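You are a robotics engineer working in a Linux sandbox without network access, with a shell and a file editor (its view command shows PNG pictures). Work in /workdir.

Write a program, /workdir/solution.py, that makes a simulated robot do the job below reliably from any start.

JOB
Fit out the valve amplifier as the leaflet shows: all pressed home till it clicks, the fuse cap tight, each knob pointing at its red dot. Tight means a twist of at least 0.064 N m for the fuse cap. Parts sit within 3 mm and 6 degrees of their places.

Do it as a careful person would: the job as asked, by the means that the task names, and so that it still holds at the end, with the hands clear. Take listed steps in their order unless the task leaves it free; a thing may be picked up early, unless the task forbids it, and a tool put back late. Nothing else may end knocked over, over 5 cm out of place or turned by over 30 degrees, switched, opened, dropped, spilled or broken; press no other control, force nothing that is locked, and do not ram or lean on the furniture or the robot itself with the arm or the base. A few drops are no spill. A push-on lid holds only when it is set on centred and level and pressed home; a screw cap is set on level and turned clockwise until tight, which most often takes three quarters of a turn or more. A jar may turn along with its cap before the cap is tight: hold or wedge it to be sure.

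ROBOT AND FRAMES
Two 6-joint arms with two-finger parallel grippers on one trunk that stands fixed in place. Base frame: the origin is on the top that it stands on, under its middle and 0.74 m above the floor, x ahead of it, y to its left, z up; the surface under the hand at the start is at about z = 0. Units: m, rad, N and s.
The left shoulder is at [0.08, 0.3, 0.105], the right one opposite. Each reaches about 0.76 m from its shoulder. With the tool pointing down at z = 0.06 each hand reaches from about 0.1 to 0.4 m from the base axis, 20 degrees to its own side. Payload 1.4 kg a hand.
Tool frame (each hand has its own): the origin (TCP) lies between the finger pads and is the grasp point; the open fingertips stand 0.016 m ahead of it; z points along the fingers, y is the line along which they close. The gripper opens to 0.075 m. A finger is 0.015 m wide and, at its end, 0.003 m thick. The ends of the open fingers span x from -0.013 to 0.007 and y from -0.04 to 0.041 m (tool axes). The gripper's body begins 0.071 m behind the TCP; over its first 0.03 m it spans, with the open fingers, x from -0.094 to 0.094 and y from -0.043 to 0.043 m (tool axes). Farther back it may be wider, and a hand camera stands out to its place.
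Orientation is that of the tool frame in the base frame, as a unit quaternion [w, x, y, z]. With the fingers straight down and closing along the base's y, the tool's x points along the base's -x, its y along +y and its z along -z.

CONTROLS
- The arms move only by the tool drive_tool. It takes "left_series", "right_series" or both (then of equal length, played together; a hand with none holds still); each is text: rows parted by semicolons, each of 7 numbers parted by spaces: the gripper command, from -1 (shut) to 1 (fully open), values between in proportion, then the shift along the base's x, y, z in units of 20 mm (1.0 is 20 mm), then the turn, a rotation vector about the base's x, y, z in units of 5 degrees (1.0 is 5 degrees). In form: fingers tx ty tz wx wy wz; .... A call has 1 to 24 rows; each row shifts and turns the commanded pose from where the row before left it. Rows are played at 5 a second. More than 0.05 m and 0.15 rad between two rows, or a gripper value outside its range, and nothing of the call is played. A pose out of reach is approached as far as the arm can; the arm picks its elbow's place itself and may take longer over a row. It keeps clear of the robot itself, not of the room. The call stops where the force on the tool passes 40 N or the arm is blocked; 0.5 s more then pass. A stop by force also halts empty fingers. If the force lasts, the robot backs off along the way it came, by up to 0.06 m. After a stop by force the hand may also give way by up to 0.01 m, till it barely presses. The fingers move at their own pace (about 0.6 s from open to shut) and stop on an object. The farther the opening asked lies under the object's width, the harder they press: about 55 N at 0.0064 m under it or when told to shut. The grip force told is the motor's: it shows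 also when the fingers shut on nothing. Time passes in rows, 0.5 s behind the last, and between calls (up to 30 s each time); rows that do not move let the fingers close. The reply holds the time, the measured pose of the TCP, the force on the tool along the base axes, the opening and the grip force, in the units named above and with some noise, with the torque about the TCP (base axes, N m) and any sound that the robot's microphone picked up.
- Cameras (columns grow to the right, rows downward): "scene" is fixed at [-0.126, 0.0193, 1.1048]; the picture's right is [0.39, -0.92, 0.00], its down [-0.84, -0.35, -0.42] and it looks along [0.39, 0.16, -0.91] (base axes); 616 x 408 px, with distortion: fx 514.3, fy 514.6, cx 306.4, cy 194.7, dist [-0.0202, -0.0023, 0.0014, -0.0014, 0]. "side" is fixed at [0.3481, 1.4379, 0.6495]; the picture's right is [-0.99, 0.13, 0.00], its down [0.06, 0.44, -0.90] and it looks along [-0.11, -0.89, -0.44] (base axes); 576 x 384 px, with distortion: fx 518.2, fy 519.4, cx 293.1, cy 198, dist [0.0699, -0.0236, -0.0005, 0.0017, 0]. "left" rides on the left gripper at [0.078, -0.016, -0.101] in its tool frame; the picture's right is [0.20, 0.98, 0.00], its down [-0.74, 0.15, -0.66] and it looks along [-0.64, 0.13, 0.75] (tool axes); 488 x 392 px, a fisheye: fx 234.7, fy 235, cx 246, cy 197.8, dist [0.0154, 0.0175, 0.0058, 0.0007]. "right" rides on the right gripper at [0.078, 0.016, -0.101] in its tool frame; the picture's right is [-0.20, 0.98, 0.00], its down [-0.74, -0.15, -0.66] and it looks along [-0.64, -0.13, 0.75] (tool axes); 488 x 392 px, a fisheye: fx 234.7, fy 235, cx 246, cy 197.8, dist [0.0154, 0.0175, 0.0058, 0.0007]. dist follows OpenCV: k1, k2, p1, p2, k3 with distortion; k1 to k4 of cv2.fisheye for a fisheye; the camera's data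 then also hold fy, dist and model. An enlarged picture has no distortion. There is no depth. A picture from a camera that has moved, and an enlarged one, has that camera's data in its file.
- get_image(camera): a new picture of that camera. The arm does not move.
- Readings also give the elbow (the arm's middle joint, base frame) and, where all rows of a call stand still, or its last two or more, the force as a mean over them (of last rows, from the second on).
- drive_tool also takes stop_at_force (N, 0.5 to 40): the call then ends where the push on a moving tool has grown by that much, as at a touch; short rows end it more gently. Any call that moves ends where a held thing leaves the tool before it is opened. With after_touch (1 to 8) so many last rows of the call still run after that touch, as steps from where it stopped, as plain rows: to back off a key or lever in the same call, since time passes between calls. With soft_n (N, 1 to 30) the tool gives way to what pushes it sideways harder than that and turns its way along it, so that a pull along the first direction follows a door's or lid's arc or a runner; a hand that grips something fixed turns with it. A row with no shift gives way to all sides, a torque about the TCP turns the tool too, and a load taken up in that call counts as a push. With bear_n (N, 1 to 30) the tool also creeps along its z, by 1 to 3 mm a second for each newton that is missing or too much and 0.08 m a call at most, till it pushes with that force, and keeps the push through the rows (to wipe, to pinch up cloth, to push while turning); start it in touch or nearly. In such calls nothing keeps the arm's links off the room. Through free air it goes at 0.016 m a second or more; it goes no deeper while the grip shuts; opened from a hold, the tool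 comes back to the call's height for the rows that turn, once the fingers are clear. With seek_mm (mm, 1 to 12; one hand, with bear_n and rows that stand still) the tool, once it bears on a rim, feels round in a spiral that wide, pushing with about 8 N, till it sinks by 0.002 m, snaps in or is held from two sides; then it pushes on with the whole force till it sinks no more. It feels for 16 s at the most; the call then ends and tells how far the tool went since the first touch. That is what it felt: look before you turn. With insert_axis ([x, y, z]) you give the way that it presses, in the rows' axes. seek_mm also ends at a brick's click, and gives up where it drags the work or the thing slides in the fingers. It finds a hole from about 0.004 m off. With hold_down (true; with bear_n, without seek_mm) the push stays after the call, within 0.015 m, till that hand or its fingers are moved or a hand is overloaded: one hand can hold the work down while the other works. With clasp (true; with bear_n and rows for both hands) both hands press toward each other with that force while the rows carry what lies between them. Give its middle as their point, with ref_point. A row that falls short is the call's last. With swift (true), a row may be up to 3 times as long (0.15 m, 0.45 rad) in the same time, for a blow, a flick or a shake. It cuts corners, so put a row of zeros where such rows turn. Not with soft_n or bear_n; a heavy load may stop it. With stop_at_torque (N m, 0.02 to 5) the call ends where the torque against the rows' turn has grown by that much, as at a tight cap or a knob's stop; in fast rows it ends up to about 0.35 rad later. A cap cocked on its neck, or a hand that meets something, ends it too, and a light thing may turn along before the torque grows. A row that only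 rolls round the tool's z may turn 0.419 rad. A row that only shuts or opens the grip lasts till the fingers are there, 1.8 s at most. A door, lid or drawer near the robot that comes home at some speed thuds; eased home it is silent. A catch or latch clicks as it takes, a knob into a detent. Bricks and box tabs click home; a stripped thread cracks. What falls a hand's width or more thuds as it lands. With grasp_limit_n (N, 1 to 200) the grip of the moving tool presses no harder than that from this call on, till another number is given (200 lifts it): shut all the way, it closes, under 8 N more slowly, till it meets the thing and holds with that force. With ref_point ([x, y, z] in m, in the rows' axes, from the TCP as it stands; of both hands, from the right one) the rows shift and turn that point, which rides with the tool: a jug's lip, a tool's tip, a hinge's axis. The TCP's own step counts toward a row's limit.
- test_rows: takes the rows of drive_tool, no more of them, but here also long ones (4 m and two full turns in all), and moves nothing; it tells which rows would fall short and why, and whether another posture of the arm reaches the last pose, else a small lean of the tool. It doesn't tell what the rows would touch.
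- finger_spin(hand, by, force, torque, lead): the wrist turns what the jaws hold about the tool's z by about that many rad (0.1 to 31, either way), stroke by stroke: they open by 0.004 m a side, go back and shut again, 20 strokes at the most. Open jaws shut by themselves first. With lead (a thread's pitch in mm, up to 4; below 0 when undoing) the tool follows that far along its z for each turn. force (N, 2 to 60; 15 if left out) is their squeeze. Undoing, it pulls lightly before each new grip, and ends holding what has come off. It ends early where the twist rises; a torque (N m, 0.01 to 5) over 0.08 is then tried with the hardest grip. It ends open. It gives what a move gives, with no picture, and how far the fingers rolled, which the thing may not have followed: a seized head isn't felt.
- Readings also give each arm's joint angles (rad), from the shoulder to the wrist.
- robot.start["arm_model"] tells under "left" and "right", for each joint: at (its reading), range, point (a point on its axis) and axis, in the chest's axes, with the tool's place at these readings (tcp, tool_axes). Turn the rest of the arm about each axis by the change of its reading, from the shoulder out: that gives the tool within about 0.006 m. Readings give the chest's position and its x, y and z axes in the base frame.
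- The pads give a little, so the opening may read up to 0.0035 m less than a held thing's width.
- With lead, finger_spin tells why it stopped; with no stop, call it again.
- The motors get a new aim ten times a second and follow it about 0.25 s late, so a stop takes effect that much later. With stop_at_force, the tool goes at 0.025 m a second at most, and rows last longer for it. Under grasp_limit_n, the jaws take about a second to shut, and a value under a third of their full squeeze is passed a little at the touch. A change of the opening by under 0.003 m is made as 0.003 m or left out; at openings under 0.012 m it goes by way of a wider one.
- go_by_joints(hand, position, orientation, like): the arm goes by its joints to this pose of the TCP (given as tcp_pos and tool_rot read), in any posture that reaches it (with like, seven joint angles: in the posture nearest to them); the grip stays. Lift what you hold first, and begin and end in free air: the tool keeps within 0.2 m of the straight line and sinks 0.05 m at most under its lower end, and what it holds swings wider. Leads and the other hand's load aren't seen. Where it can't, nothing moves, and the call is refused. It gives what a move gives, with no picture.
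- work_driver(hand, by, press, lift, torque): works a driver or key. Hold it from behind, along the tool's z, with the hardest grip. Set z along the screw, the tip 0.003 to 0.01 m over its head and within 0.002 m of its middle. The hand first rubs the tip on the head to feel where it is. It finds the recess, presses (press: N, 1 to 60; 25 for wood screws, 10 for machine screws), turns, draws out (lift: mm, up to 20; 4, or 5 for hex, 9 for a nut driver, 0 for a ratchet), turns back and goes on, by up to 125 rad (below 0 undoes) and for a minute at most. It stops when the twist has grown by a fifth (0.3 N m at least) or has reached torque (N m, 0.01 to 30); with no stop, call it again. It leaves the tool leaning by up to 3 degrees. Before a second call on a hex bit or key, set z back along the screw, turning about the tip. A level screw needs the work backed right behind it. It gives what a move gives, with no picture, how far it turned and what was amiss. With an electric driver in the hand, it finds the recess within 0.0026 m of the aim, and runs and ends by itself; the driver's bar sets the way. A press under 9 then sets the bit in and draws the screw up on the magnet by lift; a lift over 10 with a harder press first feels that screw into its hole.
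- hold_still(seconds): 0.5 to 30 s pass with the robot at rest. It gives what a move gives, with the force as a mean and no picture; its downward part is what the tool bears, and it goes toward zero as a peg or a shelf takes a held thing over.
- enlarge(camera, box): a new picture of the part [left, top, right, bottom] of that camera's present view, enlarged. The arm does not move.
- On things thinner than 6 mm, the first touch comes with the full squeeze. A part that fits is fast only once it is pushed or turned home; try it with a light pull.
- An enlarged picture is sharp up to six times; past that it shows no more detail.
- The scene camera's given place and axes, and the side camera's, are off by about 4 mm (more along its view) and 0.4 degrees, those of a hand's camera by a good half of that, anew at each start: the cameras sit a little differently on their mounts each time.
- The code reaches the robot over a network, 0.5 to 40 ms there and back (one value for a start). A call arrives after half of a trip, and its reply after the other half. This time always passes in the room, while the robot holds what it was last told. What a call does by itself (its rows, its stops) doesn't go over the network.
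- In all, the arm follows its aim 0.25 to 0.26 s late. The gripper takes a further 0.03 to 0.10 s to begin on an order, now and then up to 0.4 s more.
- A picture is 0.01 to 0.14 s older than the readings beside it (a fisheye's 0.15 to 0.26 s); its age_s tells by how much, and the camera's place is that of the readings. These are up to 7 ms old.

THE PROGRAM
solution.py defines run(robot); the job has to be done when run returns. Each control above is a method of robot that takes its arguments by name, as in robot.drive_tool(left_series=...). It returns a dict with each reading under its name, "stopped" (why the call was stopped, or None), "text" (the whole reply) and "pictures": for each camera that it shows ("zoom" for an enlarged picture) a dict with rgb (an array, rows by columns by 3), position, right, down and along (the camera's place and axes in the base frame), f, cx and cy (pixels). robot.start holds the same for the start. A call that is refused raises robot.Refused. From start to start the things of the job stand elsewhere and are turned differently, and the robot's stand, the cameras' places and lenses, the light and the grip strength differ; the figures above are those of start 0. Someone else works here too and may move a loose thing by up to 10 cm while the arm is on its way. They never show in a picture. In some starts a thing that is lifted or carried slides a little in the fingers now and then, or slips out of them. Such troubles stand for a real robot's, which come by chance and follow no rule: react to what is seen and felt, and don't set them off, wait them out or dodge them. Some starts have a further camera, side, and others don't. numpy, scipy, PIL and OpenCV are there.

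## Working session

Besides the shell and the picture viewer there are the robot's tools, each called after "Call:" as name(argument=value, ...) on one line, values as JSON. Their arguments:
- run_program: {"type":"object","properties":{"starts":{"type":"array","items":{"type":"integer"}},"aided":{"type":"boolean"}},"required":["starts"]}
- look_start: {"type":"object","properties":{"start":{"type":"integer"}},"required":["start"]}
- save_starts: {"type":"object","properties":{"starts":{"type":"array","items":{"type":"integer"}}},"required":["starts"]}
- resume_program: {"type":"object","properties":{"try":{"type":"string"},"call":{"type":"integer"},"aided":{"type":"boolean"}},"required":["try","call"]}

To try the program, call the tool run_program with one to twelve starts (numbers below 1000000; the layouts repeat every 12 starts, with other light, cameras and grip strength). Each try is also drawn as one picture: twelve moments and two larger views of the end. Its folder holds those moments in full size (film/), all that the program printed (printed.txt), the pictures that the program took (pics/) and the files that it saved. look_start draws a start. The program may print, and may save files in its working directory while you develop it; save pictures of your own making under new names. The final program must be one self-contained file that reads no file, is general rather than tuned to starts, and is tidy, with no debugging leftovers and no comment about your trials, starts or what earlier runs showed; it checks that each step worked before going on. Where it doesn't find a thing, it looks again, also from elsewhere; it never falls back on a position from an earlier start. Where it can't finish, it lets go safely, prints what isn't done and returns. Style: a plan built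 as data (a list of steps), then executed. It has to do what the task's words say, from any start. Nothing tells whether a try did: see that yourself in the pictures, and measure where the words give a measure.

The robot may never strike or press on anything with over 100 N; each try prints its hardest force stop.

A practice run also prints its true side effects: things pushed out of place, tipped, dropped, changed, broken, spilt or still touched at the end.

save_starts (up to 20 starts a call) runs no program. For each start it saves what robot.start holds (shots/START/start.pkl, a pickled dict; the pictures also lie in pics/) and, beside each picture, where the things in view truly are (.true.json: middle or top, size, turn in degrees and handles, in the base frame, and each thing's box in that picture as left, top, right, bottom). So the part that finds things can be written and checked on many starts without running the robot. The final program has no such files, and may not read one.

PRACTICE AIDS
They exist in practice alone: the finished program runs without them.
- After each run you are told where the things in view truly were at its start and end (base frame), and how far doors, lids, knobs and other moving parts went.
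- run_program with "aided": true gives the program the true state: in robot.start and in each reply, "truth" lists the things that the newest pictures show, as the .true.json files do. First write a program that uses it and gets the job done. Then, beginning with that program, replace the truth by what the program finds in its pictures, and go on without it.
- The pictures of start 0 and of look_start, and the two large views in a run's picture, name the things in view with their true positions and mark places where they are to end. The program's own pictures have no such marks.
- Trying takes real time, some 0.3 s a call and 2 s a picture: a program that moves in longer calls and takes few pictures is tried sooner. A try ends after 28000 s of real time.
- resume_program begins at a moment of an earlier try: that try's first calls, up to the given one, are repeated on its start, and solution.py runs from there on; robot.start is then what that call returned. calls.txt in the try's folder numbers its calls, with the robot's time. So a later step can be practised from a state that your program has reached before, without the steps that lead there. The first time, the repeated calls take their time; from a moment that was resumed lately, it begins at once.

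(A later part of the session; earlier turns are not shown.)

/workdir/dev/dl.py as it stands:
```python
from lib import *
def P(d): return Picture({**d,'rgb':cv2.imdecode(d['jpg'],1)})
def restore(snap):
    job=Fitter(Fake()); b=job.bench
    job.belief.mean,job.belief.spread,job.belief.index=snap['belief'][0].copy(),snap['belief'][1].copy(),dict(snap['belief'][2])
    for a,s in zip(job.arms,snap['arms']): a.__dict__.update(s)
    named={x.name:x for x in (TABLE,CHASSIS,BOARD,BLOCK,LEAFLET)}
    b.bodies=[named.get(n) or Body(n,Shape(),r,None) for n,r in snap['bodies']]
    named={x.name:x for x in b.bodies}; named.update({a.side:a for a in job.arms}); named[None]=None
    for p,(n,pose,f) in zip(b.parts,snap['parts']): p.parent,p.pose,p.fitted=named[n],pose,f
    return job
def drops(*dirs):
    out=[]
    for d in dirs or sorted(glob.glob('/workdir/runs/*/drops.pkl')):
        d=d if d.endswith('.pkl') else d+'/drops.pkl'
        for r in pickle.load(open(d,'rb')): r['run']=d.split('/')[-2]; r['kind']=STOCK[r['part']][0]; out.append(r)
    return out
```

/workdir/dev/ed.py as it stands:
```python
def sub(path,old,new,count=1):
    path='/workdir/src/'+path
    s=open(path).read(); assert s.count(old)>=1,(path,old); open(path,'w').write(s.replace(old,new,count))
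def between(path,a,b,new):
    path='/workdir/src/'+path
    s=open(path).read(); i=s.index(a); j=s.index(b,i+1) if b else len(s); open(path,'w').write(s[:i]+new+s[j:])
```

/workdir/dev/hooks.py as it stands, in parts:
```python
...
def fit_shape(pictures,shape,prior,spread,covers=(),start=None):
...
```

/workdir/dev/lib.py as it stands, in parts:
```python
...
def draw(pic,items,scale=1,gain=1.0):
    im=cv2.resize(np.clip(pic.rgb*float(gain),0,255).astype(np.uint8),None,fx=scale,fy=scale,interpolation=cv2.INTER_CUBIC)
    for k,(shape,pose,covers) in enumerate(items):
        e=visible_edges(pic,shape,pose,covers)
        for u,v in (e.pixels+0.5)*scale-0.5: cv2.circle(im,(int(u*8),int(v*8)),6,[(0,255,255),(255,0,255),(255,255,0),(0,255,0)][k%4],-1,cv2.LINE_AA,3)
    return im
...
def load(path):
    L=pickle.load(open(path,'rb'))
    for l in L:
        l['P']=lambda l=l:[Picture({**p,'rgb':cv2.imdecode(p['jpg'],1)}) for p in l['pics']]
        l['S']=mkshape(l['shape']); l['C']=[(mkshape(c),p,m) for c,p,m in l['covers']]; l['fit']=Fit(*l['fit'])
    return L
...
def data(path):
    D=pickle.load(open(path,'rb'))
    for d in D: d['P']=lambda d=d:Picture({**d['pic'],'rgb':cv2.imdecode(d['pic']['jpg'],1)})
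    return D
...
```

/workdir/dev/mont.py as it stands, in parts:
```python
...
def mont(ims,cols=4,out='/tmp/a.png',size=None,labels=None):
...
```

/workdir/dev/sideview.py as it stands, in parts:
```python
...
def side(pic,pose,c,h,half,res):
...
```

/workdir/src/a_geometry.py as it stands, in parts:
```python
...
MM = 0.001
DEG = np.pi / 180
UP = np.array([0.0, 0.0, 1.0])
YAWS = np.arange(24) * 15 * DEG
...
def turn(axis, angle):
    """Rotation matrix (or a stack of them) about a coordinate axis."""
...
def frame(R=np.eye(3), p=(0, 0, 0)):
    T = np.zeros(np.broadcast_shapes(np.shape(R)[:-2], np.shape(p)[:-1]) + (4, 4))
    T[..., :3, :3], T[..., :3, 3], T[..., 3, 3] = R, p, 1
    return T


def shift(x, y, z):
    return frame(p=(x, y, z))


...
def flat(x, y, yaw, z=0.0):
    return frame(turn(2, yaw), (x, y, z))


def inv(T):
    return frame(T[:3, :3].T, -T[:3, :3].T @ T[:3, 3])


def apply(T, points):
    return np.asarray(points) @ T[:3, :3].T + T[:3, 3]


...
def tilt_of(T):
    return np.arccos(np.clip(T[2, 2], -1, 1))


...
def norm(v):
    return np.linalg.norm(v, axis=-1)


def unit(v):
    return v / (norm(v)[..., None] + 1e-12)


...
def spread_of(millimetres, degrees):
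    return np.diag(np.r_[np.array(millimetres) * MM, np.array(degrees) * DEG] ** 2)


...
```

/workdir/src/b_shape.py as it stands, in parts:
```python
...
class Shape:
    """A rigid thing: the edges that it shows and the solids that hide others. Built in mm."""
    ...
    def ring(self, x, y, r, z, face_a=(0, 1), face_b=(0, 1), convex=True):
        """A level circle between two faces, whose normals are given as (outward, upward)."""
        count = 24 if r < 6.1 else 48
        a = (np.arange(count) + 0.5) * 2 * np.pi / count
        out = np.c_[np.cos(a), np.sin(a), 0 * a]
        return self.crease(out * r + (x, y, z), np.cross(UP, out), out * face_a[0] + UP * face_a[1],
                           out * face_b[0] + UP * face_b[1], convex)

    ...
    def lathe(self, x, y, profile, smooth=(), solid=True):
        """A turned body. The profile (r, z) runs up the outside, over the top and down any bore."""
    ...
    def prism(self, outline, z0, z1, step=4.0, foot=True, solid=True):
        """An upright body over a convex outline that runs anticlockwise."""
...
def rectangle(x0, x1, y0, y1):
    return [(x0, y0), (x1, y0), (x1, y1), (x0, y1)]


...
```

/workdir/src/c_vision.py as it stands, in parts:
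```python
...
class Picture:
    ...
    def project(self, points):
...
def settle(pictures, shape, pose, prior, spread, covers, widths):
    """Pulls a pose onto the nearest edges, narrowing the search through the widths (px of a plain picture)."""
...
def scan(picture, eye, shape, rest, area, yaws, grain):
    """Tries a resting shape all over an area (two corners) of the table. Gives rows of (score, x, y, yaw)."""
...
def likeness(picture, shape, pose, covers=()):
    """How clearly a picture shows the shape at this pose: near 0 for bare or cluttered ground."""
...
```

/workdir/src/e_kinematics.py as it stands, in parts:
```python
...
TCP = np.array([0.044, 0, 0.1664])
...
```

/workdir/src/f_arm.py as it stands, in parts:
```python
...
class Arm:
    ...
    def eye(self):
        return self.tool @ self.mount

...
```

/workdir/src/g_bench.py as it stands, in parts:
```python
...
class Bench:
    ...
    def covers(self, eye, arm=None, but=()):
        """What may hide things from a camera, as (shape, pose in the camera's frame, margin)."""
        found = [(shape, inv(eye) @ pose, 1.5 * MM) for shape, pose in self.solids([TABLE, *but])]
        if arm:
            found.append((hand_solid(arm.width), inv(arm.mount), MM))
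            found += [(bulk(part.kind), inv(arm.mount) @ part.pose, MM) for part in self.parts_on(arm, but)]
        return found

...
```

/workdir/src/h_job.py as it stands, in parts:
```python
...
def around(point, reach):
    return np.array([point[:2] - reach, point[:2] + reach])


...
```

Call:
run_program(starts=[61,63,64,67,68,69], aided=true)

```text
start 61: the program ran to its end; ended at 923 s after 660 calls; force stops 0; side effects: none; picture: runs/026_start61/film.png
truly, at the start (base frame, m): valve amplifier chassis middle [0.251, 0.059, 0.057], turned 0.0 degrees; ceramic fuse middle [0.29, -0.169, 0.024], turned -71.0 degrees; output valve middle [0.116, 0.435, 0.015], turned -95.0 degrees; output valve middle [0.305, 0.385, 0.052], turned -90.0 degrees; rectifier valve middle [0.245, 0.315, 0.056], turned -90.0 degrees; preamp valve middle [0.18, 0.315, 0.042], turned -90.0 degrees; valve shield middle [0.329, -0.094, 0.052], turned -71.0 degrees; preamp valve middle [0.31, 0.315, 0.042], turned -90.0 degrees; valve shield middle [0.367, -0.203, 0.052], turned -71.0 degrees; pointer knob middle [0.212, -0.134, 0.029], turned -71.0 degrees; pointer knob middle [0.231, -0.189, 0.029], turned -71.0 degrees; pointer knob middle [0.25, -0.244, 0.029], turned -71.0 degrees; fuse cap middle [0.309, -0.223, 0.033], turned -71.0 degrees; pilot lens middle [0.271, -0.114, 0.029], turned -71.0 degrees; valve block middle [0.245, 0.35, 0.01], turned -90.0 degrees; red band t-shirt middle [0.377, -0.473, 0.037], its own corners (two of the hem, then the upper outer ends) [[0.436, -0.447, 0.001], [0.386, -0.494, 0.001], [0.272, -0.461, 0.006], [0.351, -0.432, 0.001]], the middle of its top edge [0.365, -0.459, 0.076], 16% lying open
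truly, at the end (base frame, m): valve amplifier chassis middle [0.251, 0.059, 0.057], turned 0.0 degrees; ceramic fuse middle [0.304, -0.158, 0.036], turned -70.0 degrees; output valve middle [0.116, 0.435, 0.015], turned -95.0 degrees; output valve middle [0.295, 0.444, 0.015], turned -102.0 degrees; rectifier valve middle [0.234, 0.181, 0.018], turned 63.0 degrees; preamp valve middle [0.34, 0.273, 0.01], turned 85.0 degrees; valve shield middle [0.329, -0.094, 0.052], turned -71.0 degrees; preamp valve middle [0.26, 0.076, 0.066], turned 107.0 degrees; valve shield middle [0.213, 0.073, 0.07], turned -40.0 degrees; pointer knob middle [0.212, -0.134, 0.029], turned -71.0 degrees; pointer knob middle [0.297, 0.019, 0.065], turned -7.0 degrees; pointer knob middle [0.273, -0.118, 0.029], turned -34.0 degrees; fuse cap middle [0.403, 0.034, 0.066], turned 121.0 degrees; pilot lens middle [0.422, -0.161, 0.009], turned -39.0 degrees
e tool (harness)
 back_off() @520 t 723 cpu 90
    lose(pilot lens) @522 t 725 cpu 90
DROPPED pilot lens [('pilot lens', [0.422, -0.161, 0.009], 0, -39.0)]
    vantage([ 0.42 -0.16  0.01]) -> right
    vantage([ 0.42 -0.16  0.01]) -> right
    vantage([ 0.42 -0.16  0.01]) -> right
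    choose() -> [right knob cost 3.7 lean 0 on chassis]
 take([right knob cost 3.7 lean 0 on chassis]) @544 t 762 cpu 93
    choose() -> [right knob cost 4.1 lean 0 on chassis]
    choose() -> [right knob cost 1.6 lean 0 on chassis]
DROP at [255. -59. 152.] row 6 of 12
the held thing left the tool (harness)
 back_off() @575 t 791 cpu 95
    lose(knob) @577 t 793 cpu 95
DROPPED knob [('pointer knob', [0.273, -0.118, 0.029], 0, -34.0)]
    vantage([ 0.27 -0.12  0.03]) -> right
    vantage([ 0.27 -0.12  0.03]) -> right
    vantage([ 0.27 -0.12  0.03]) -> right
    choose() -> [right knob cost 3.6 lean 0 on chassis]
 take([right knob cost 3.6 lean 0 on chassis]) @600 t 830 cpu 98
    choose() -> [right knob cost 3.9 lean 0 on chassis]
    choose() -> [right knob cost 1.3 lean 0 on chassis]
DROP at [284.  34. 168.] row 10 of 11
the held thing left the tool (harness)
 back_off() @631 t 860 cpu 100
    lose(knob) @633 t 862 cpu 100
   !635 drive_tool ['right hand out of reach, approached as far as the arm can: row 3 (row 3: joint 4 at its end (1 is at the shoulder); short by 0.006 m and 0.0 rad)']
DROPPED knob [('pointer knob', [0.297, 0.019, 0.065], 0, -7.0)]
    vantage([0.3  0.02 0.07]) -> left
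    vantage([0.3  0.02 0.07]) -> right
    vantage([0.3  0.02 0.07]) -> left
END calls 660 t 923.5 cpu 102
....................................................................................................................................................................................................................................................................................................................................................................................................................................................................................................................................................................................................................................................................................................................................................................................................................................................................................................................................

start 63: the program ran to its end; ended at 875 s after 640 calls; force stops 0; side effects: none; picture: runs/026_start63/film.png
truly, at the start (base frame, m): valve amplifier chassis middle [0.269, 0.071, 0.057], turned 82.0 degrees; ceramic fuse middle [0.245, -0.25, 0.024], turned -104.0 degrees; output valve middle [0.17, 0.448, 0.015], turned -110.0 degrees; output valve middle [0.314, 0.376, 0.052], turned -96.0 degrees; rectifier valve middle [0.247, 0.312, 0.056], turned -96.0 degrees; preamp valve middle [0.182, 0.319, 0.042], turned -96.0 degrees; valve shield middle [0.319, -0.208, 0.052], turned -104.0 degrees; preamp valve middle [0.311, 0.306, 0.042], turned -96.0 degrees; valve shield middle [0.292, -0.321, 0.052], turned -104.0 degrees; pointer knob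 middle [0.199, -0.179, 0.029], turned -104.0 degrees; pointer knob middle [0.185, -0.235, 0.029], turned -104.0 degrees; pointer knob middle [0.171, -0.292, 0.029], turned -104.0 degrees; fuse cap middle [0.232, -0.306, 0.033], turned -104.0 degrees; pilot lens middle [0.259, -0.193, 0.029], turned -104.0 degrees; valve block middle [0.25, 0.347, 0.01], turned -96.0 degrees; amplifier parts board middle [0.245, -0.25, 0.01], turned -104.0 degrees
truly, at the end (base frame, m): valve amplifier chassis middle [0.269, 0.071, 0.057], turned 82.0 degrees; ceramic fuse middle [0.245, -0.25, 0.024], turned -104.0 degrees; output valve middle [0.17, 0.448, 0.015], turned -110.0 degrees; output valve middle [0.222, 0.078, 0.1], turned 173.0 degrees; rectifier valve middle [0.23, 0.133, 0.104], turned -142.0 degrees; preamp valve middle [0.323, 0.165, 0.066], turned 45.0 degrees; valve shield middle [0.31, -0.162, 0.027], turned -132.0 degrees; preamp valve middle [0.49, 0.165, 0.01], turned 108.0 degrees; valve shield middle [0.307, -0.303, 0.052], turned -102.0 degrees; pointer knob middle [0.261, 0.06, 0.065], turned -169.0 degrees; pointer knob middle [0.195, -0.23, 0.029], turned -105.0 degrees; pointer knob middle [0.171, -0.292, 0.029], turned -104.0 degrees; fuse cap middle [0.281, -0.255, 0.033], turned -62.0 degrees; pilot lens middle [0.322, 0.103, 0.065], turned 68.0 degrees
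ose(pilot lens) @501 t 659 cpu 90
DROPPED pilot lens [('pilot lens', [0.322, 0.103, 0.065], 161, 68.0)]
    vantage([0.32 0.1  0.07]) -> left
    vantage([0.32 0.1  0.07]) -> left
    vantage([0.32 0.1  0.07]) -> right
    choose() -> [right knob cost 5.1 lean 10 on chassis]
 take([right knob cost 5.1 lean 10 on chassis]) @530 t 720 cpu 93
    choose() -> [right knob cost 5.3 lean 10 on chassis]
    choose() -> [right knob cost 2.5 lean 10 on chassis]
   !562 drive_tool ['heard: thud']
DROP at [284. -26. 217.] row 23 of 33
the held thing left the tool (harness)
 back_off() @563 t 756 cpu 95
    lose(knob) @565 t 758 cpu 95
DROPPED knob [('pointer knob', [0.261, 0.06, 0.065], 180, -169.0)]
    vantage([0.26 0.06 0.07]) -> left
    vantage([0.26 0.06 0.07]) -> right
    vantage([0.26 0.06 0.07]) -> left
    choose() -> [left knob cost 10.0 lean 20 on chassis]
    choose() -> [right knob cost 9.5 lean 0 on parts board]
    choose() -> [right knob cost 16.9 lean 30 on parts board]
 take([right knob cost 9.5 lean 0 on parts board]) @597 t 819 cpu 106
    choose() -> [right knob cost 10.0 lean 0 on parts board]
    choose() -> 
the knob can't be set down as it is held
 back_off() @630 t 855 cpu 108
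   !633 drive_tool ['heard: thud']
DROP at [ 187. -237.  146.] row 14 of 15
trouble the held thing left the tool (harness)
 back_off() @634 t 863 cpu 108
    lose(knob) @636 t 866 cpu 108
   !638 drive_tool ['right hand out of reach, approached as far as the arm can: row 3 (row 3: joint 4 at its end (1 is at the shoulder); short by 0.005 m and 0.0 rad)']
END calls 640 t 874.8 cpu 108
....................................................................................................................................................................................................................................................................................................................................................................................................................................................................................................................................................................................................................................................................................................................................................................................................................................................................................................................................

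start 64: the program ran to its end; ended at 989 s after 716 calls; force stops 0; side effects: none; picture: runs/026_start64/film.png
truly, at the start (base frame, m): valve amplifier chassis middle [0.277, 0.288, 0.057], turned -83.0 degrees; ceramic fuse middle [0.271, -0.025, 0.024], turned -90.0 degrees; output valve middle [0.06, 0.631, 0.015], turned 80.0 degrees; output valve middle [0.255, 0.585, 0.052], turned -90.0 degrees; rectifier valve middle [0.195, 0.515, 0.056], turned -90.0 degrees; preamp valve middle [0.13, 0.515, 0.042], turned -90.0 degrees; valve shield middle [0.332, 0.034, 0.052], turned -90.0 degrees; preamp valve middle [0.26, 0.515, 0.042], turned -90.0 degrees; valve shield middle [0.333, -0.082, 0.052], turned -90.0 degrees; pointer knob middle [0.208, 0.033, 0.029], turned -90.0 degrees; pointer knob middle [0.209, -0.025, 0.029], turned -90.0 degrees; pointer knob middle [0.209, -0.083, 0.029], turned -90.0 degrees; fuse cap middle [0.271, -0.083, 0.033], turned -90.0 degrees; pilot lens middle [0.27, 0.033, 0.029], turned -90.0 degrees; red band t-shirt middle [0.327, -0.273, 0.037], its own corners (two of the hem, then the upper outer ends) [[0.386, -0.247, 0.001], [0.336, -0.294, 0.001], [0.222, -0.261, 0.006], [0.301, -0.232, 0.001]], the middle of its top edge [0.315, -0.259, 0.076], 16% lying open; amplifier leaflet middle [0.527, 0.141, 0.133], turned -92.0 degrees
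truly, at the end (base frame, m): valve amplifier chassis middle [0.277, 0.288, 0.057], turned -83.0 degrees; ceramic fuse middle [0.266, -0.018, 0.036], turned -90.0 degrees; output valve middle [0.06, 0.631, 0.015], turned 80.0 degrees; output valve middle [0.408, 0.571, 0.015], turned -108.0 degrees; rectifier valve middle [0.332, 0.238, 0.104], turned -174.0 degrees; preamp valve middle [0.211, 0.532, 0.03], turned 173.0 degrees; valve shield middle [0.237, 0.242, 0.07], turned -79.0 degrees; preamp valve middle [0.252, 0.399, 0.066], turned 106.0 degrees; valve shield middle [0.423, 0.297, 0.014], turned 0.0 degrees; pointer knob middle [0.201, 0.076, 0.011], turned 60.0 degrees; pointer knob middle [0.209, -0.025, 0.029], turned -90.0 degrees; pointer knob middle [0.335, 0.031, 0.031], turned -69.0 degrees; fuse cap middle [0.266, -0.074, 0.033], turned -89.0 degrees; pilot lens middle [0.274, 0.01, 0.029], turned -115.0 degrees; valve block middle [0.195, 0.55, 0.01], turned -90.0 degrees
s]
    choose() -> [left pilot lens cost 3.5 lean 0 on chassis]
DROP at [242. 149. 165.] row 4 of 6
the held thing left the tool (harness)
 back_off() @567 t 748 cpu 118
    lose(pilot lens) @569 t 751 cpu 118
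DROPPED pilot lens [('pilot lens', [0.269, 0.024, 0.029], 0, -117.0)]
    vantage([0.27 0.02 0.03]) -> left
    vantage([0.27 0.02 0.03]) -> right
    vantage([0.27 0.02 0.03]) -> right
    choose() -> [left knob cost 4.2 lean 0 on chassis]
 take([left knob cost 4.2 lean 0 on chassis]) @595 t 798 cpu 121
    choose() -> [left knob cost 4.4 lean 0 on chassis]
    choose() -> [left knob cost 1.6 lean 0 on chassis]
   !624 drive_tool ['heard: thud']
DROP at [254. 142. 184.] row 5 of 18
the held thing left the tool (harness)
 back_off() @625 t 829 cpu 124
    lose(knob) @627 t 831 cpu 124
DROPPED knob [('pointer knob', [0.201, 0.076, 0.011], 90, 60.0)]
    vantage([0.2  0.08 0.01]) -> left
    vantage([0.2  0.08 0.01]) -> right
    vantage([0.2  0.08 0.01]) -> left
    choose() -> [left knob cost 6.9 lean 0 on chassis]
 take([left knob cost 6.9 lean 0 on chassis]) @656 t 896 cpu 127
    choose() -> [left knob cost 7.2 lean 0 on chassis]
    choose() -> [left knob cost 4.3 lean 0 on chassis]
   !686 drive_tool ['heard: thud']
DROP at [278. 118. 206.] row 8 of 19
the held thing left the tool (harness)
 back_off() @687 t 930 cpu 129
    lose(knob) @689 t 932 cpu 129
DROPPED knob [('pointer knob', [0.335, 0.031, 0.031], 90, -69.0)]
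    vantage([0.34 0.03 0.03]) -> left
    vantage([0.34 0.03 0.03]) -> right
    vantage([0.34 0.03 0.03]) -> left
END calls 716 t 988.6 cpu 131
....................................................................................................................................................................................................................................................................................................................................................................................................................................................................................................................................................................................................................................................................................................................................................................................................................................................................................................................................

start 67: the program ran to its end; ended at 1048 s after 712 calls; force stops 0; side effects: none; picture: runs/026_start67/film.png
truly, at the start (base frame, m): valve amplifier chassis middle [0.24, 0.085, 0.057], turned 79.0 degrees; ceramic fuse middle [0.283, -0.254, 0.024], turned -87.0 degrees; output valve middle [0.161, 0.449, 0.015], turned 72.0 degrees; output valve middle [0.305, 0.385, 0.052], turned -90.0 degrees; rectifier valve middle [0.245, 0.315, 0.056], turned -90.0 degrees; preamp valve middle [0.18, 0.315, 0.042], turned -90.0 degrees; valve shield middle [0.342, -0.193, 0.052], turned -87.0 degrees; preamp valve middle [0.31, 0.315, 0.042], turned -90.0 degrees; valve shield middle [0.347, -0.309, 0.052], turned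 -87.0 degrees; pointer knob middle [0.218, -0.2, 0.029], turned -87.0 degrees; pointer knob middle [0.221, -0.258, 0.029], turned -87.0 degrees; pointer knob middle [0.224, -0.315, 0.029], turned -87.0 degrees; fuse cap middle [0.286, -0.312, 0.033], turned -87.0 degrees; pilot lens middle [0.28, -0.197, 0.029], turned -87.0 degrees; amplifier parts board middle [0.283, -0.254, 0.01], turned -87.0 degrees; valve block middle [0.245, 0.35, 0.01], turned -90.0 degrees
truly, at the end (base frame, m): valve amplifier chassis middle [0.24, 0.085, 0.057], turned 79.0 degrees; ceramic fuse middle [0.353, -0.037, 0.003], turned -7.0 degrees; output valve middle [0.161, 0.449, 0.015], turned 72.0 degrees; output valve middle [0.331, 0.451, 0.021], turned 133.0 degrees; rectifier valve middle [0.131, 0.132, 0.018], turned 12.0 degrees; preamp valve middle [0.32, 0.258, 0.01], turned 88.0 degrees; valve shield middle [0.365, -0.117, 0.014], turned 129.0 degrees; preamp valve middle [0.418, 0.073, 0.01], turned 169.0 degrees; valve shield middle [0.383, -0.185, 0.013], turned -177.0 degrees; pointer knob middle [0.433, 0.037, 0.009], turned 1.0 degrees; pointer knob middle [0.221, -0.258, 0.029], turned -87.0 degrees; pointer knob middle [0.301, 0.071, 0.065], turned 76.0 degrees; fuse cap middle [0.335, -0.064, 0.01], turned -62.0 degrees; pilot lens middle [0.584, 0.222, 0.009], turned 126.0 degrees
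-> [left pilot lens cost 3.5 lean 30 on chassis]
   !560 drive_tool ['heard: thud, thud']
DROP at [319. 208. 161.] row 22 of 23
the held thing left the tool (harness)
 back_off() @561 t 809 cpu 96
    lose(pilot lens) @563 t 811 cpu 96
DROPPED pilot lens [('pilot lens', [0.584, 0.222, 0.009], 90, 126.0)]
    vantage([0.58 0.22 0.01]) -> left
    vantage([0.58 0.22 0.01]) -> left
    vantage([0.58 0.22 0.01]) -> left
    choose() -> [right knob cost 3.8 lean 0 on chassis]
 take([right knob cost 3.8 lean 0 on chassis]) @587 t 858 cpu 97
    choose() -> [right knob cost 4.1 lean 0 on chassis]
    choose() -> [right knob cost 1.9 lean 0 on chassis]
DROP at [314.  37. 169.] row 20 of 25
the held thing left the tool (harness)
 back_off() @619 t 890 cpu 100
    lose(knob) @621 t 892 cpu 100
DROPPED knob [('pointer knob', [0.433, 0.037, 0.009], 0, 1.0)]
    vantage([0.43 0.04 0.01]) -> left
    vantage([0.43 0.04 0.01]) -> right
    vantage([0.43 0.04 0.01]) -> left
    choose() -> [right knob cost 4.4 lean 20 on chassis]
 take([right knob cost 4.4 lean 20 on chassis]) @651 t 959 cpu 102
    choose() -> [right knob cost 4.5 lean 30 on chassis]
    choose() -> [right knob cost 1.4 lean 30 on chassis]
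   !684 drive_tool ['heard: thud']
DROP at [295.  88. 168.] row 25 of 26
the held thing left the tool (harness)
 back_off() @685 t 992 cpu 104
    lose(knob) @687 t 994 cpu 104
DROPPED knob [('pointer knob', [0.301, 0.071, 0.065], 0, 76.0)]
    vantage([0.3  0.07 0.07]) -> left
    vantage([0.3  0.07 0.07]) -> right
    vantage([0.3  0.07 0.07]) -> right
END calls 712 t 1047.6 cpu 107
....................................................................................................................................................................................................................................................................................................................................................................................................................................................................................................................................................................................................................................................................................................................................................................................................................................................................................................................................

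start 68: the program ran to its end; ended at 998 s after 733 calls; force stops 0; side effects: none; picture: runs/026_start68/film.png
truly, at the start (base frame, m): valve amplifier chassis middle [0.247, 0.021, 0.057], turned -166.0 degrees; ceramic fuse middle [0.324, -0.249, 0.024], turned -88.0 degrees; output valve middle [0.198, 0.381, 0.052], turned -87.0 degrees; output valve middle [0.317, 0.387, 0.052], turned -87.0 degrees; rectifier valve middle [0.261, 0.314, 0.056], turned -87.0 degrees; preamp valve middle [0.196, 0.311, 0.042], turned -87.0 degrees; valve shield middle [0.384, -0.188, 0.052], turned -88.0 degrees; preamp valve middle [0.326, 0.317, 0.042], turned -87.0 degrees; valve shield middle [0.388, -0.304, 0.052], turned -88.0 degrees; pointer knob middle [0.26, -0.193, 0.029], turned -88.0 degrees; pointer knob middle [0.262, -0.251, 0.029], turned -88.0 degrees; pointer knob middle [0.264, -0.309, 0.029], turned -88.0 degrees; fuse cap middle [0.326, -0.306, 0.033], turned -88.0 degrees; pilot lens middle [0.322, -0.191, 0.029], turned -88.0 degrees; amplifier parts board middle [0.324, -0.249, 0.01], turned -88.0 degrees; valve block middle [0.259, 0.349, 0.01], turned -87.0 degrees
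truly, at the end (base frame, m): 
]) -> right
    vantage([ 0.31 -0.05  0.07]) -> right
    choose() -> [left pilot lens cost 8.8 lean 30 on chassis]
    choose() -> [right pilot lens cost 15.0 lean 0 on parts board]
 take([left pilot lens cost 8.8 lean 30 on chassis]) @594 t 814 cpu 97
    choose() -> [left pilot lens cost 8.6 lean 30 on chassis]
trouble the hand does not get to the pilot lens
 back_off() @616 t 842 cpu 99
    choose() -> [right knob cost 3.9 lean 0 on chassis]
 take([right knob cost 3.9 lean 0 on chassis]) @625 t 863 cpu 100
    choose() -> [right knob cost 4.2 lean 0 on chassis]
    choose() -> [right knob cost 1.5 lean 0 on chassis]
   !655 drive_tool ['heard: thud']
DROP at [ 321. -144.  202.] row 26 of 48
the held thing left the tool (harness)
 back_off() @656 t 895 cpu 102
    lose(knob) @658 t 898 cpu 102
DROPPED knob [('pointer knob', [0.264, -0.309, 0.029], 0, -88.0)]
    vantage([ 0.26 -0.31  0.03]) -> right
    vantage([ 0.26 -0.31  0.03]) -> right
    vantage([ 0.26 -0.31  0.03]) -> right
    choose() -> [right knob cost 3.6 lean 0 on chassis]
 take([right knob cost 3.6 lean 0 on chassis]) @681 t 934 cpu 104
    choose() -> [right knob cost 3.9 lean 0 on chassis]
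    choose() -> [right knob cost 1.5 lean 0 on chassis]
DROP at [ 247. -144.  178.] row 3 of 20
the held thing left the tool (harness)
 back_off() @710 t 961 cpu 106
    lose(knob) @712 t 963 cpu 106
DROPPED knob [('pointer knob', [0.26, -0.193, 0.029], 0, -88.0)]
    vantage([ 0.26 -0.19  0.03]) -> right
    vantage([ 0.26 -0.19  0.03]) -> right
    vantage([ 0.26 -0.19  0.03]) -> right
END calls 733 t 997.8 cpu 108
....................................................................................................................................................................................................................................................................................................................................................................................................................................................................................................................................................................................................................................................................................................................................................................................................................................................................................................................................

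start 69: the program ran to its end; ended at 878 s after 680 calls; force stops 0; side effects: none; picture: runs/026_start69/film.png
truly, at the start (base frame, m): valve amplifier chassis middle [0.291, -0.221, 0.057], turned -74.0 degrees; ceramic fuse middle [0.267, -0.551, 0.024], turned -110.0 degrees; output valve middle [0.125, 0.148, 0.015], turned -43.0 degrees; output valve middle [0.305, 0.085, 0.052], turned -90.0 degrees; rectifier valve middle [0.245, 0.015, 0.056], turned -90.0 degrees; preamp valve middle [0.18, 0.015, 0.042], turned -90.0 degrees; valve shield middle [0.346, -0.518, 0.052], turned -110.0 degrees; preamp valve middle [0.31, 0.015, 0.042], turned -90.0 degrees; valve shield middle [0.306, -0.627, 0.052], turned -110.0 degrees; pointer knob middle [0.229, -0.476, 0.029], turned -110.0 degrees; pointer knob middle [0.209, -0.53, 0.029], turned -110.0 degrees; pointer knob middle [0.189, -0.585, 0.029], turned -110.0 degrees; fuse cap middle [0.248, -0.606, 0.033], turned -110.0 degrees; pilot lens middle [0.287, -0.497, 0.029], turned -110.0 degrees; blue shorts middle [0.414, 0.347, 0.031], its own corners (two of the hem, then the upper outer ends) [[0.381, 0.294, 0.001], [0.481, 0.255, 0.001], [0.483, 0.431, 0.001], [0.352, 0.374, 0.002]], the middle of its top edge [0.329, 0.432, 0.001], 20% lying open; amplifier leaflet middle [0.566, -0.413, 0.133], turned -95.0 degrees
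truly, at the end (base frame, m): valve amplifier chassis middle [0.291, -0.221, 0.057], turned -74.0 degrees; ceramic fuse middle [0.229, -0.52, 0.023], turned -125.0 degrees; output valve middle [0.125, 0.148, 0.015], turned -43.0 degrees; output valve middle [0.336, -0.208, 0.101], turned -179.0 degrees; rectifier valve middle [0.353, -0.261, 0.104], turned -134.0 degrees; preamp valve middle [0.176, 0.061, 0.03], turned -151.0 degrees; valve shield middle [0.37, -0.655, 0.014], turned 47.0 degrees; preamp valve middle [0.22, -0.054, 0.029], turned 163.0 degrees; valve shield middle [0.403, -0.581, 0.014], turned 79.0 degrees; pointer knob middle [0.29, -0.344, 0.065], turned -94.0 degrees; pointer knob middle [0.208, -0.529, 0.029], turned -110.0 degrees; pointer knob middle [0.328, -0.572, 0.031], turned -168.0 degrees; fuse cap middle [0.235, -0.551, 0.033], turned -148.0 degrees; pilot lens middle [0.203, -0.368, 0.009], turned -121.0 degrees
PPED pilot lens [('pilot lens', [0.203, -0.368, 0.009], 161, -121.0)]
    vantage([ 0.2  -0.37  0.01]) -> right
    vantage([ 0.2  -0.37  0.01]) -> right
    vantage([ 0.2  -0.37  0.01]) -> right
    choose() -> [right knob cost 3.6 lean 0 on chassis]
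 take([right knob cost 3.6 lean 0 on chassis]) @570 t 738 cpu 86
    choose() -> [right knob cost 4.0 lean 0 on chassis]
    choose() -> [right knob cost 1.3 lean 0 on chassis]
   !602 drive_tool ['heard: thud']
DROP at [ 268. -268.  198.] row 8 of 17
the held thing left the tool (harness)
 back_off() @603 t 770 cpu 88
    lose(knob) @605 t 772 cpu 88
DROPPED knob [('pointer knob', [0.29, -0.344, 0.065], 0, -94.0)]
    vantage([ 0.29 -0.34  0.07]) -> right
    vantage([ 0.29 -0.34  0.07]) -> right
    vantage([ 0.29 -0.34  0.07]) -> right
    choose() -> [right knob cost 4.1 lean 0 on chassis]
 take([right knob cost 4.1 lean 0 on chassis]) @630 t 818 cpu 90
    choose() -> [right knob cost 4.4 lean 0 on chassis]
    choose() -> [right knob cost 1.7 lean 0 on chassis]
   !658 drive_tool ['heard: thud']
DROP at [ 305. -437.  186.] row 7 of 20
the held thing left the tool (harness)
 back_off() @659 t 843 cpu 92
    lose(knob) @661 t 845 cpu 92
   !663 drive_tool ['right hand out of reach, approached as far as the arm can: row 9 (row 9: joint 4 at its end (1 is at the shoulder); short by 0.006 m and 0.0 rad)']
DROPPED knob [('pointer knob', [0.328, -0.572, 0.031], 90, -168.0)]
    vantage([ 0.33 -0.57  0.03]) -> right
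    vantage([ 0.33 -0.57  0.03]) -> right
    vantage([ 0.33 -0.57  0.03]) -> right
END calls 680 t 878.2 cpu 94
....................................................................................................................................................................................................................................................................................................................................................................................................................................................................................................................................................................................................................................................................................................................................................................................................................................................................................................................................
```

```bash
cd /workdir/dev && python - <<'E'
from ed import *
# undersides
between('d_models.py','def valve_shape(','# A thing that rests on the table','''def turned_shape(profile, smooth=(), bore=None):
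    """A turned body on a flat foot, which may have a bore."""
    s = Shape().lathe(0, 0, [(0, 0), *profile], [k + 1 for k in smooth])
    return s.ring(0, 0, bore, 0, (0, -1), (0, -1)) if bore else s


def valve_shape(base, glass, plate, mica, levels, getter):
    low, high = levels
    s = turned_shape(base).lathe(0, 0, glass, smooth=range(9), solid=False)
    s.lathe(0, 0, [(plate, low), (plate, high - 0.3)], smooth=(1,)).ring(0, 0, mica, low)
    return s.lathe(0, 0, [(mica, high - 0.3), (mica, high), (0, high)], smooth=(0,)).lathe(0, 0, getter)


def knob_shape():
    s = turned_shape([(13.54, 0), (13.54, 3.2), (11.3, 3.2), (11.1, 15.8), (9.86, 17.7), (0, 17.7)], (3,), 3.2)
    return s.prism(rectangle(-1.12, 1.12, 0, 11.45), 4, 17.85, step=0.8, foot=False, solid=False)


def fuse_shape():
    s = turned_shape([(3.14, 0), (3.14, 6), (2.96, 6)])
    return s.lathe(0, 0, [(2.96, 6), (2.96, 26)], smooth=(0, 1)).lathe(0, 0, [(3.14, 26), (3.14, 32), (0, 32)])


# A kind of part, upright about its foot: its bulk, the TCP's height on it and its width there,
# and the heights at which it can be gripped from the side.
Kind = namedtuple("Kind", "name shape radius low high hold width waists")


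def kind(name, shape, sizes, waists):
    return Kind(name, shape, *(np.array(sizes) * MM), np.array(waists) * MM)


OUTPUT = kind("output valve", valve_shape(
    [(15.7, 0), (15.7, 17.9), (0, 17.9)], [(14.94, 17.9), (14.94, 64.3), (10.7, 72.7), (0, 75.5)],
    7.28, 9.78, (26.85, 56.7), [(13.38, 63.05), (11, 72.15), (0, 72.15)]),
    (15.7, -10, 75.5, 42, 30), (10, 28, 42, 56))
RECTIFIER = kind("rectifier valve", valve_shape(
    [(15.8, 0), (15.8, 17.8), (0, 17.8)], [(14.64, 17.8), (18.65, 47.7), (13.2, 61.2), (13.2, 71.8), (9.3, 79.5), (0, 82)],
    7.3, 9.79, (26.96, 56.6), [(11.63, 71.16), (8.5, 78.05), (0, 78.05)]),
    (18.7, -10, 82, 76.5, 27), (10, 30, 48, 68))
PREAMP = kind("preamp valve", valve_shape(
    [(10.1, 0), (10.1, 2.65), (0, 2.65)], [(10.34, 2), (10.34, 39.5), (6, 45.5), (1.3, 50.3)],
    5.05, 6.76, (10.97, 31.3), [(9.3, 38.07), (5.37, 44), (0, 44)]),
    (10.4, -7, 50.3, 27, 20.7), (9, 21, 33))
SHIELD = kind("valve shield", turned_shape([(13.77, 0), (13.77, 62), (12.53, 64.2), (5.76, 64.2)], (1,), 12.4),
              (13.8, 0, 64.2, 38, 27.5), (10, 32, 52))
FUSE = kind("fuse", fuse_shape(), (3.2, 0, 32, 36, 6.3), (4, 16, 28))
CAP = kind("fuse cap", turned_shape([(10.1, 0), (10.1, 22.85), (8.82, 25.08), (0, 25.08)], (1,), 6.5),
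           (10.2, 0, 25.1, 25, 20), (9, 16))
LENS = kind("pilot lens", turned_shape([(8.68, 0), (8.68, 10.2), (6.45, 15.5), (0, 17)], (1, 2), 5.4),
            (8.7, 0, 17, 18.5, 17.4), (6, 9))
KNOB = kind("knob", knob_shape(), (13.6, 0, 17.9, 21.5, 22.4), (8, 11))

''')
between('d_models.py','def lying(part_kind):','def hand_shape','''def middle(part_kind):
    return shift(0, 0, (part_kind.low + part_kind.high) / 2)


def tipped(part_kind, tilt):
    """The pose of a part whose top is tipped toward x, as it touches the ground with its middle over the origin."""
    height = (part_kind.high - part_kind.low) / 2 * abs(np.cos(tilt)) + part_kind.width / 2 * np.sin(tilt)
    return frame(turn(1, tilt), (0, 0, height)) @ inv(middle(part_kind))


''')
E
cat > ex.py <<'E'
from dl import *
def lying(k): return tipped(k,90*DEG)
Look = namedtuple("Look", "picture eye covers")
ASTRAY = spread_of((12, 12, 12), (10, 10, 10))

def distinct(guesses, part_kind, most):
    kept = []
    for guess in sorted(guesses, key=lambda guess: -guess[0]):
        ends = apply(guess[1], np.outer((part_kind.low, part_kind.high), UP))
        if all(norm(ends - other).max() > 0.7 * part_kind.radius + 0.003 for _, other in kept):
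            kept.append((guess, ends))
            if len(kept) == most:
                break
    return [guess for guess, _ in kept]

def guess_poses(look, part_kind, spot):
    picture, back, shape = look.picture, inv(look.eye), part_kind.shape
    length = part_kind.high - part_kind.low
    grain = round(max(0.12 * part_kind.radius, 0.8 * MM) * picture.data["f"] / norm(spot - look.eye[:3, 3]), 1)
    guesses = []
    for tilt, level in itertools.product(np.array([0, 30, 60, 90, 120, 150, 180]) * DEG, (-0.01,0.015) if length > 0.04 else (0,)):
        rest = frame(turn(1, tilt), (0, 0, spot[2] + level)) @ inv(middle(part_kind))
        yaws = YAWS if np.sin(tilt) > 0.1 else YAWS[:1]
        guesses += [(score, flat(*place) @ rest) for score, *place in scan(picture, look.eye, shape, rest, around(spot, 0.035), yaws, grain)]
    tried = []
    for _, pose in distinct(guesses, part_kind, 40):
        fit = settle([picture], shape, back @ pose, back @ pose, ASTRAY, look.covers, (3.5, 2.5, 1.6, 1.0, 0.8))
        tried.append((likeness(picture, shape, fit.pose, look.covers), look.eye @ fit.pose, fit.spread))
    return distinct(tried, part_kind, 6)

def cross_check(looks, part_kind, pose, spread):
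    ray = unit(apply(inv(pose), looks[0].eye[:3, 3]))
    spread = spread + np.pad(np.outer(ray, ray), (0, 3)) * 0.015 ** 2
    scores=[]
    for look in looks[1:] + looks[:1]:
        fit = fit_shape([look.picture], part_kind.shape, inv(look.eye) @ pose, spread + spread_of((1.5, 1.5, 1.5), (1.5, 1.5, 1.5)), look.covers)
        pose, spread = look.eye @ fit.pose, fit.spread
        scores.append(likeness(look.picture, part_kind.shape, fit.pose, look.covers))
    return np.mean(scores), pose, scores

def looks_of(r):
    L=[]
    for v in r['views']:
        job=restore(v['snap']); a=[a for a in job.arms if a.side==v['side']][0]
        L.append(Look(P(v['close']),a.eye,job.bench.covers(a.eye,a)))
    return L,job
def examine(L,job,k,spot):
    out=[]
    for i,look in enumerate(L):
        for g in guess_poses(look,k,spot): out.append(cross_check(L[i:]+L[:i],k,g[1],g[2]))
    return distinct(out,k,4)
if __name__=='__main__':
    D=drops(); rng=np.random.default_rng(0); R={}
    for i in eval(sys.argv[1]):
        if i>=len(D): break
        r=D[i]; k=r['kind']
        if len(r['views'])<2: continue
        t=time.time(); L,job=looks_of(r); c=np.array(r['mine'][0]['centre'])
        res=examine(L,job,k,c+rng.normal(size=3)*0.007); R[i]=res
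        s=f"{i} {k.name[:9]} tilt {r['mine'][0]['tilt']} z{c[2]/MM:.0f}:"
        for sc,pose,scs in res[:3]: s+=f" | {sc:.2f} t{tilt_of(pose)/DEG:.0f} d{norm((pose@middle(k))[:3,3]-c)/MM:.0f}"
        print(s,np.round(res[0][2],2),f'{time.time()-t:.0f}s',flush=True)
    pickle.dump(R,open(f'/tmp/ex{sys.argv[2]}.pkl','wb'))
E
(timeout 570 python ex.py "range(0,28,2)" a > /tmp/a.txt 2>&1 &  timeout 570 python ex.py "range(1,28,2)" b > /tmp/b.txt 2>&1; wait); cat /tmp/a.txt /tmp/b.txt | sort -n
```

```text
0 rectifier tilt 95 z75: | 0.25 t95 d3 | 0.14 t25 d62 | 0.13 t161 d55 [0.24 0.25 0.25] 21s
1 valve shi tilt 90 z14: | 0.34 t90 d1 | 0.28 t89 d3 | 0.12 t117 d5 [0.37 0.3  0.34] 25s
2 valve shi tilt 90 z128: | 0.41 t90 d2 | 0.37 t90 d2 | 0.20 t107 d4 [0.4  0.5  0.34] 27s
3 fuse cap tilt 0 z33: | 0.47 t1 d1 | 0.24 t177 d2 | 0.19 t68 d2 [0.46 0.48 0.48] 18s
4 pilot len tilt 119 z9: | 0.35 t54 d4 | 0.34 t23 d7 | 0.23 t87 d3 [0.35 0.24 0.47] 11s
5 knob tilt 90 z11: | 0.25 t91 d2 | 0.13 t84 d2 | 0.11 t122 d27 [0.29 0.21 0.24] 14s
6 knob tilt 90 z31: | 0.29 t90 d1 | 0.18 t90 d62 | 0.16 t86 d3 [0.37 0.22 0.28] 14s
7 rectifier tilt 0 z102: | 0.32 t0 d2 | 0.17 t152 d53 | 0.14 t175 d12 [0.33 0.34 0.3 ] 24s
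8 output va tilt 91 z71: | 0.21 t92 d2 | 0.19 t178 d58 | 0.11 t153 d57 [0.24 0.27 0.12] 24s
9 output va tilt 88 z33: | 0.23 t88 d2 | 0.11 t149 d26 | 0.10 t127 d20 [0.18 0.27 0.23] 28s
10 valve shi tilt 90 z14: | 0.37 t90 d3 | 0.30 t88 d3 | 0.13 t110 d2 [0.39 0.3  0.42] 30s
11 fuse tilt 0 z36: | 0.23 t179 d2 | 0.21 t168 d2 | 0.19 t164 d21 [0.23 0.29 0.18] 26s
12 pilot len tilt 180 z9: | 0.44 t178 d4 | 0.28 t54 d8 | 0.22 t52 d6 [0.49 0.35 0.47] 12s
13 knob tilt 0 z65: | 0.29 t0 d2 | 0.27 t178 d14 | 0.12 t120 d7 [0.29 0.32 0.26] 14s
14 rectifier tilt 88 z17: | 0.27 t88 d1 | 0.13 t135 d30 | 0.10 t127 d45 [0.26 0.27 0.29] 23s
15 output va tilt 91 z15: | 0.29 t91 d2 | 0.17 t90 d17 | 0.15 t75 d5 [0.3  0.24 0.34] 28s
16 preamp va tilt 90 z66: | 0.22 t177 d35 | 0.20 t90 d1 | 0.18 t151 d25 [0.05 0.27 0.34] 33s
17 preamp va tilt 90 z10: | 0.24 t90 d1 | 0.15 t87 d3 | 0.12 t127 d6 [0.25 0.21 0.25] 36s
18 valve shi tilt 90 z70: | 0.38 t90 d2 | 0.34 t90 d1 | 0.14 t77 d6 [0.31 0.4  0.42] 28s
19 fuse tilt 0 z36: | 0.28 t179 d3 | 0.26 t0 d2 | 0.20 t169 d4 [0.25 0.28 0.31] 26s
20 fuse cap tilt 88 z66: | 0.37 t88 d2 | 0.27 t93 d1 | 0.22 t71 d8 [0.37 0.4  0.33] 18s
21 pilot len tilt 0 z9: | 0.60 t2 d2 | 0.39 t63 d2 | 0.34 t65 d4 [0.59 0.63 0.59] 14s
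22 knob tilt 0 z29: | 0.26 t0 d2 | 0.11 t45 d8 | 0.11 t83 d21 [0.24 0.25 0.29] 15s
23 knob tilt 0 z65: | 0.36 t1 d3 | 0.16 t165 d13 | 0.15 t158 d28 [0.38 0.3  0.4 ] 17s
24 preamp va tilt 90 z10: | 0.19 t92 d1 | 0.14 t118 d7 | 0.14 t92 d2 [0.22 0.11 0.24] 35s
25 preamp va tilt 90 z66: | 0.16 t90 d2 | 0.10 t128 d51 | 0.09 t153 d52 [0.12 0.16 0.19] 40s
26 valve shi tilt 0 z52: | 0.44 t0 d2 | 0.31 t180 d2 | 0.21 t11 d6 [0.42 0.44 0.45] 30s
27 valve shi tilt 63 z27: | 0.42 t63 d1 | 0.34 t117 d1 | 0.12 t145 d5 [0.44 0.49 0.34] 32s
```

```bash
cd /workdir/dev && (timeout 575 python ex.py "range(28,80,2)" c > /tmp/c.txt 2>&1 &  timeout 575 python ex.py "range(29,80,2)" d > /tmp/d.txt 2>&1; wait); cat /tmp/c.txt /tmp/d.txt | sort -n
```

```text
28 pilot len tilt 161 z65: | 0.52 t163 d6 | 0.41 t20 d6 | 0.38 t27 d5 [0.54 0.53 0.49] 15s
29 knob tilt 180 z65: | 0.29 t180 d1 | 0.13 t88 d14 | 0.10 t160 d54 [0.42 0.   0.45] 13s
30 output va tilt 91 z15: | 0.27 t91 d5 | 0.14 t89 d48 | 0.09 t129 d25 [0.3  0.23 0.28] 29s
31 preamp va tilt 90 z66: | 0.12 t148 d35 | 0.11 t142 d68 | 0.11 t157 d31 [0.06 0.02 0.27] 43s
32 preamp va tilt 90 z30: | 0.19 t90 d4 | 0.15 t177 d78 | 0.12 t129 d92 [0.21 0.15 0.22] 36s
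33 valve shi tilt 90 z70: | 0.35 t90 d2 | 0.29 t88 d3 | 0.12 t89 d60 [0.26 0.41 0.39] 32s
34 valve shi tilt 90 z14: | 0.39 t90 d1 | 0.34 t89 d3 | 0.23 t113 d60 [0.29 0.48 0.4 ] 31s
35 fuse tilt 0 z36: | 0.28 t180 d2 | 0.27 t0 d2 | 0.20 t164 d6 [0.3  0.25 0.28] 32s
36 fuse cap tilt 0 z33: | 0.45 t1 d3 | 0.22 t170 d2 | 0.18 t41 d2 [0.47 0.38 0.48] 20s
37 pilot len tilt 0 z29: | 0.35 t55 d3 | 0.30 t53 d3 | 0.28 t156 d6 [0.34 0.14 0.56] 16s
38 knob tilt 90 z11: | 0.29 t91 d2 | 0.13 t91 d3 | 0.11 t116 d51 [0.32 0.25 0.3 ] 14s
39 knob tilt 90 z31: | 0.26 t90 d2 | 0.11 t75 d53 | 0.09 t93 d18 [0.26 0.29 0.22] 18s
40 rectifier tilt 87 z18: | 0.22 t87 d2 | 0.11 t155 d33 | 0.10 t115 d24 [0.25 0.21 0.18] 25s
41 output va tilt 91 z15: | 0.28 t92 d0 | 0.13 t125 d14 | 0.11 t106 d8 [0.28 0.27 0.28] 29s
42 preamp va tilt 90 z10: | 0.19 t90 d1 | 0.13 t93 d1 | 0.11 t146 d60 [0.15 0.19 0.23] 42s
43 preamp va tilt 90 z10: | 0.14 t90 d2 | 0.09 t128 d34 | 0.08 t132 d15 [0.18 0.   0.23] 39s
44 valve shi tilt 90 z13: | 0.30 t90 d2 | 0.24 t89 d2 | 0.19 t79 d8 [0.25 0.27 0.39] 29s
45 valve shi tilt 90 z14: | 0.33 t90 d2 | 0.30 t89 d3 | 0.13 t62 d20 [0.25 0.38 0.36] 29s
46 fuse tilt 90 z3: | 0.21 t91 d3 | 0.20 t87 d2 | 0.15 t151 d33 [0.   0.31 0.31] 30s
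47 fuse cap tilt 88 z10: | 0.24 t87 d2 | 0.18 t91 d2 | 0.11 t17 d4 [0.22 0.16 0.35] 17s
48 pilot len tilt 90 z9: | 0.57 t90 d1 | 0.37 t20 d5 | 0.35 t25 d5 [0.62 0.49 0.61] 15s
49 knob tilt 0 z9: | 0.33 t1 d2 | 0.16 t148 d6 | 0.16 t149 d4 [0.31 0.39 0.29] 17s
50 knob tilt 0 z65: | 0.28 t0 d1 | 0.23 t178 d14 | 0.16 t146 d4 [0.28 0.31 0.24] 16s
51 output va tilt 92 z15: | 0.27 t91 d1 | 0.15 t149 d27 | 0.13 t63 d12 [0.23 0.27 0.31] 29s
52 output va tilt 91 z16: | 0.26 t90 d2 | 0.15 t106 d4 | 0.14 t87 d23 [0.27 0.24 0.28] 29s
53 preamp va tilt 90 z10: | 0.16 t89 d1 | 0.08 t140 d27 | 0.07 t123 d29 [0.24 0.04 0.19] 41s
54 preamp va tilt 90 z10: | 0.21 t90 d1 | 0.11 t176 d12 | 0.11 t120 d8 [0.22 0.25 0.17] 42s
55 valve shi tilt 90 z14: | 0.35 t91 d3 | 0.32 t89 d2 | 0.16 t109 d1 [0.42 0.26 0.38] 31s
56 valve shi tilt 90 z14: | 0.41 t89 d1 | 0.37 t89 d0 | 0.19 t105 d7 [0.45 0.31 0.47] 32s
57 fuse tilt 90 z23: | 0.27 t89 d2 | 0.26 t91 d2 | 0.12 t62 d7 [0.27 0.27 0.27] 27s
58 fuse cap tilt 90 z66: | 0.42 t90 d1 | 0.21 t85 d1 | 0.15 t161 d41 [0.38 0.41 0.45] 17s
59 knob tilt 0 z29: | 0.09 t77 d24 | 0.09 t77 d24 | 0.08 t105 d42 [-0.    0.08  0.19] 16s
60 knob tilt 0 z29: | 0.12 t81 d26 | 0.12 t90 d46 | 0.11 t90 d40 [0.1  0.08 0.18] 16s
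61 preamp va tilt 90 z30: | 0.23 t90 d1 | 0.09 t128 d12 | 0.09 t133 d32 [0.23 0.22 0.22] 37s
62 preamp va tilt 0 z29: | 0.18 t0 d1 | 0.18 t177 d4 | 0.14 t167 d1 [0.1  0.2  0.24] 37s
63 valve shi tilt 90 z14: | 0.44 t90 d4 | 0.39 t89 d5 | 0.18 t114 d10 [0.39 0.45 0.48] 30s
64 valve shi tilt 90 z14: | 0.37 t90 d4 | 0.33 t89 d4 | 0.19 t106 d9 [0.41 0.45 0.26] 28s
65 fuse tilt 90 z23: | 0.26 t88 d4 | 0.26 t93 d4 | 0.14 t63 d7 [0.33 0.25 0.2 ] 28s
66 fuse cap tilt 180 z33: | 0.42 t179 d7 | 0.31 t161 d6 | 0.24 t153 d5 [0.39 0.43 0.45] 20s
67 pilot len tilt 161 z9: | 0.56 t161 d3 | 0.46 t19 d7 | 0.45 t22 d17 [0.6  0.49 0.58] 16s
68 knob tilt 0 z65: | 0.29 t1 d4 | 0.18 t120 d59 | 0.15 t143 d8 [0.27 0.3  0.28] 17s
69 knob tilt 90 z31: | 0.28 t90 d6 | 0.15 t88 d4 | 0.11 t127 d50 [0.35 0.23 0.25] 17s
```

```bash
cd /workdir/dev && cat > m5.py <<'E'
from ex import *
D=drops(); R={}
for f in glob.glob('/tmp/ex?.pkl'): R.update(pickle.load(open(f,'rb')))
ims=[];lab=[]
for a in sys.argv[1:]:
    i,h=map(int,a.split(':')); r=D[i]; L,job=looks_of(r)
    for l in L:
        pose=inv(l.eye)@R[i][h][1]; im=draw(l.picture,[(r['kind'].shape,pose,l.covers)] if os.environ.get('E') else [],1.5)
        u,v=(l.picture.project(apply(inv(l.eye),np.array(r['mine'][0]['centre'])))*1.5).astype(int); w=int(os.environ.get('W',190))
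        im=np.pad(im,((w,w),(w,w),(0,0)))[v:v+2*w,u:u+2*w]
        ims.append((255*(im/255.)**0.8).astype(np.uint8)); lab.append(a)
mont(ims,6,'/tmp/m.png',(300,300),lab)
E
python m5.py 16:1 31:0 25:0 53:0 17:0 61:0
```

```text
(no output)
```

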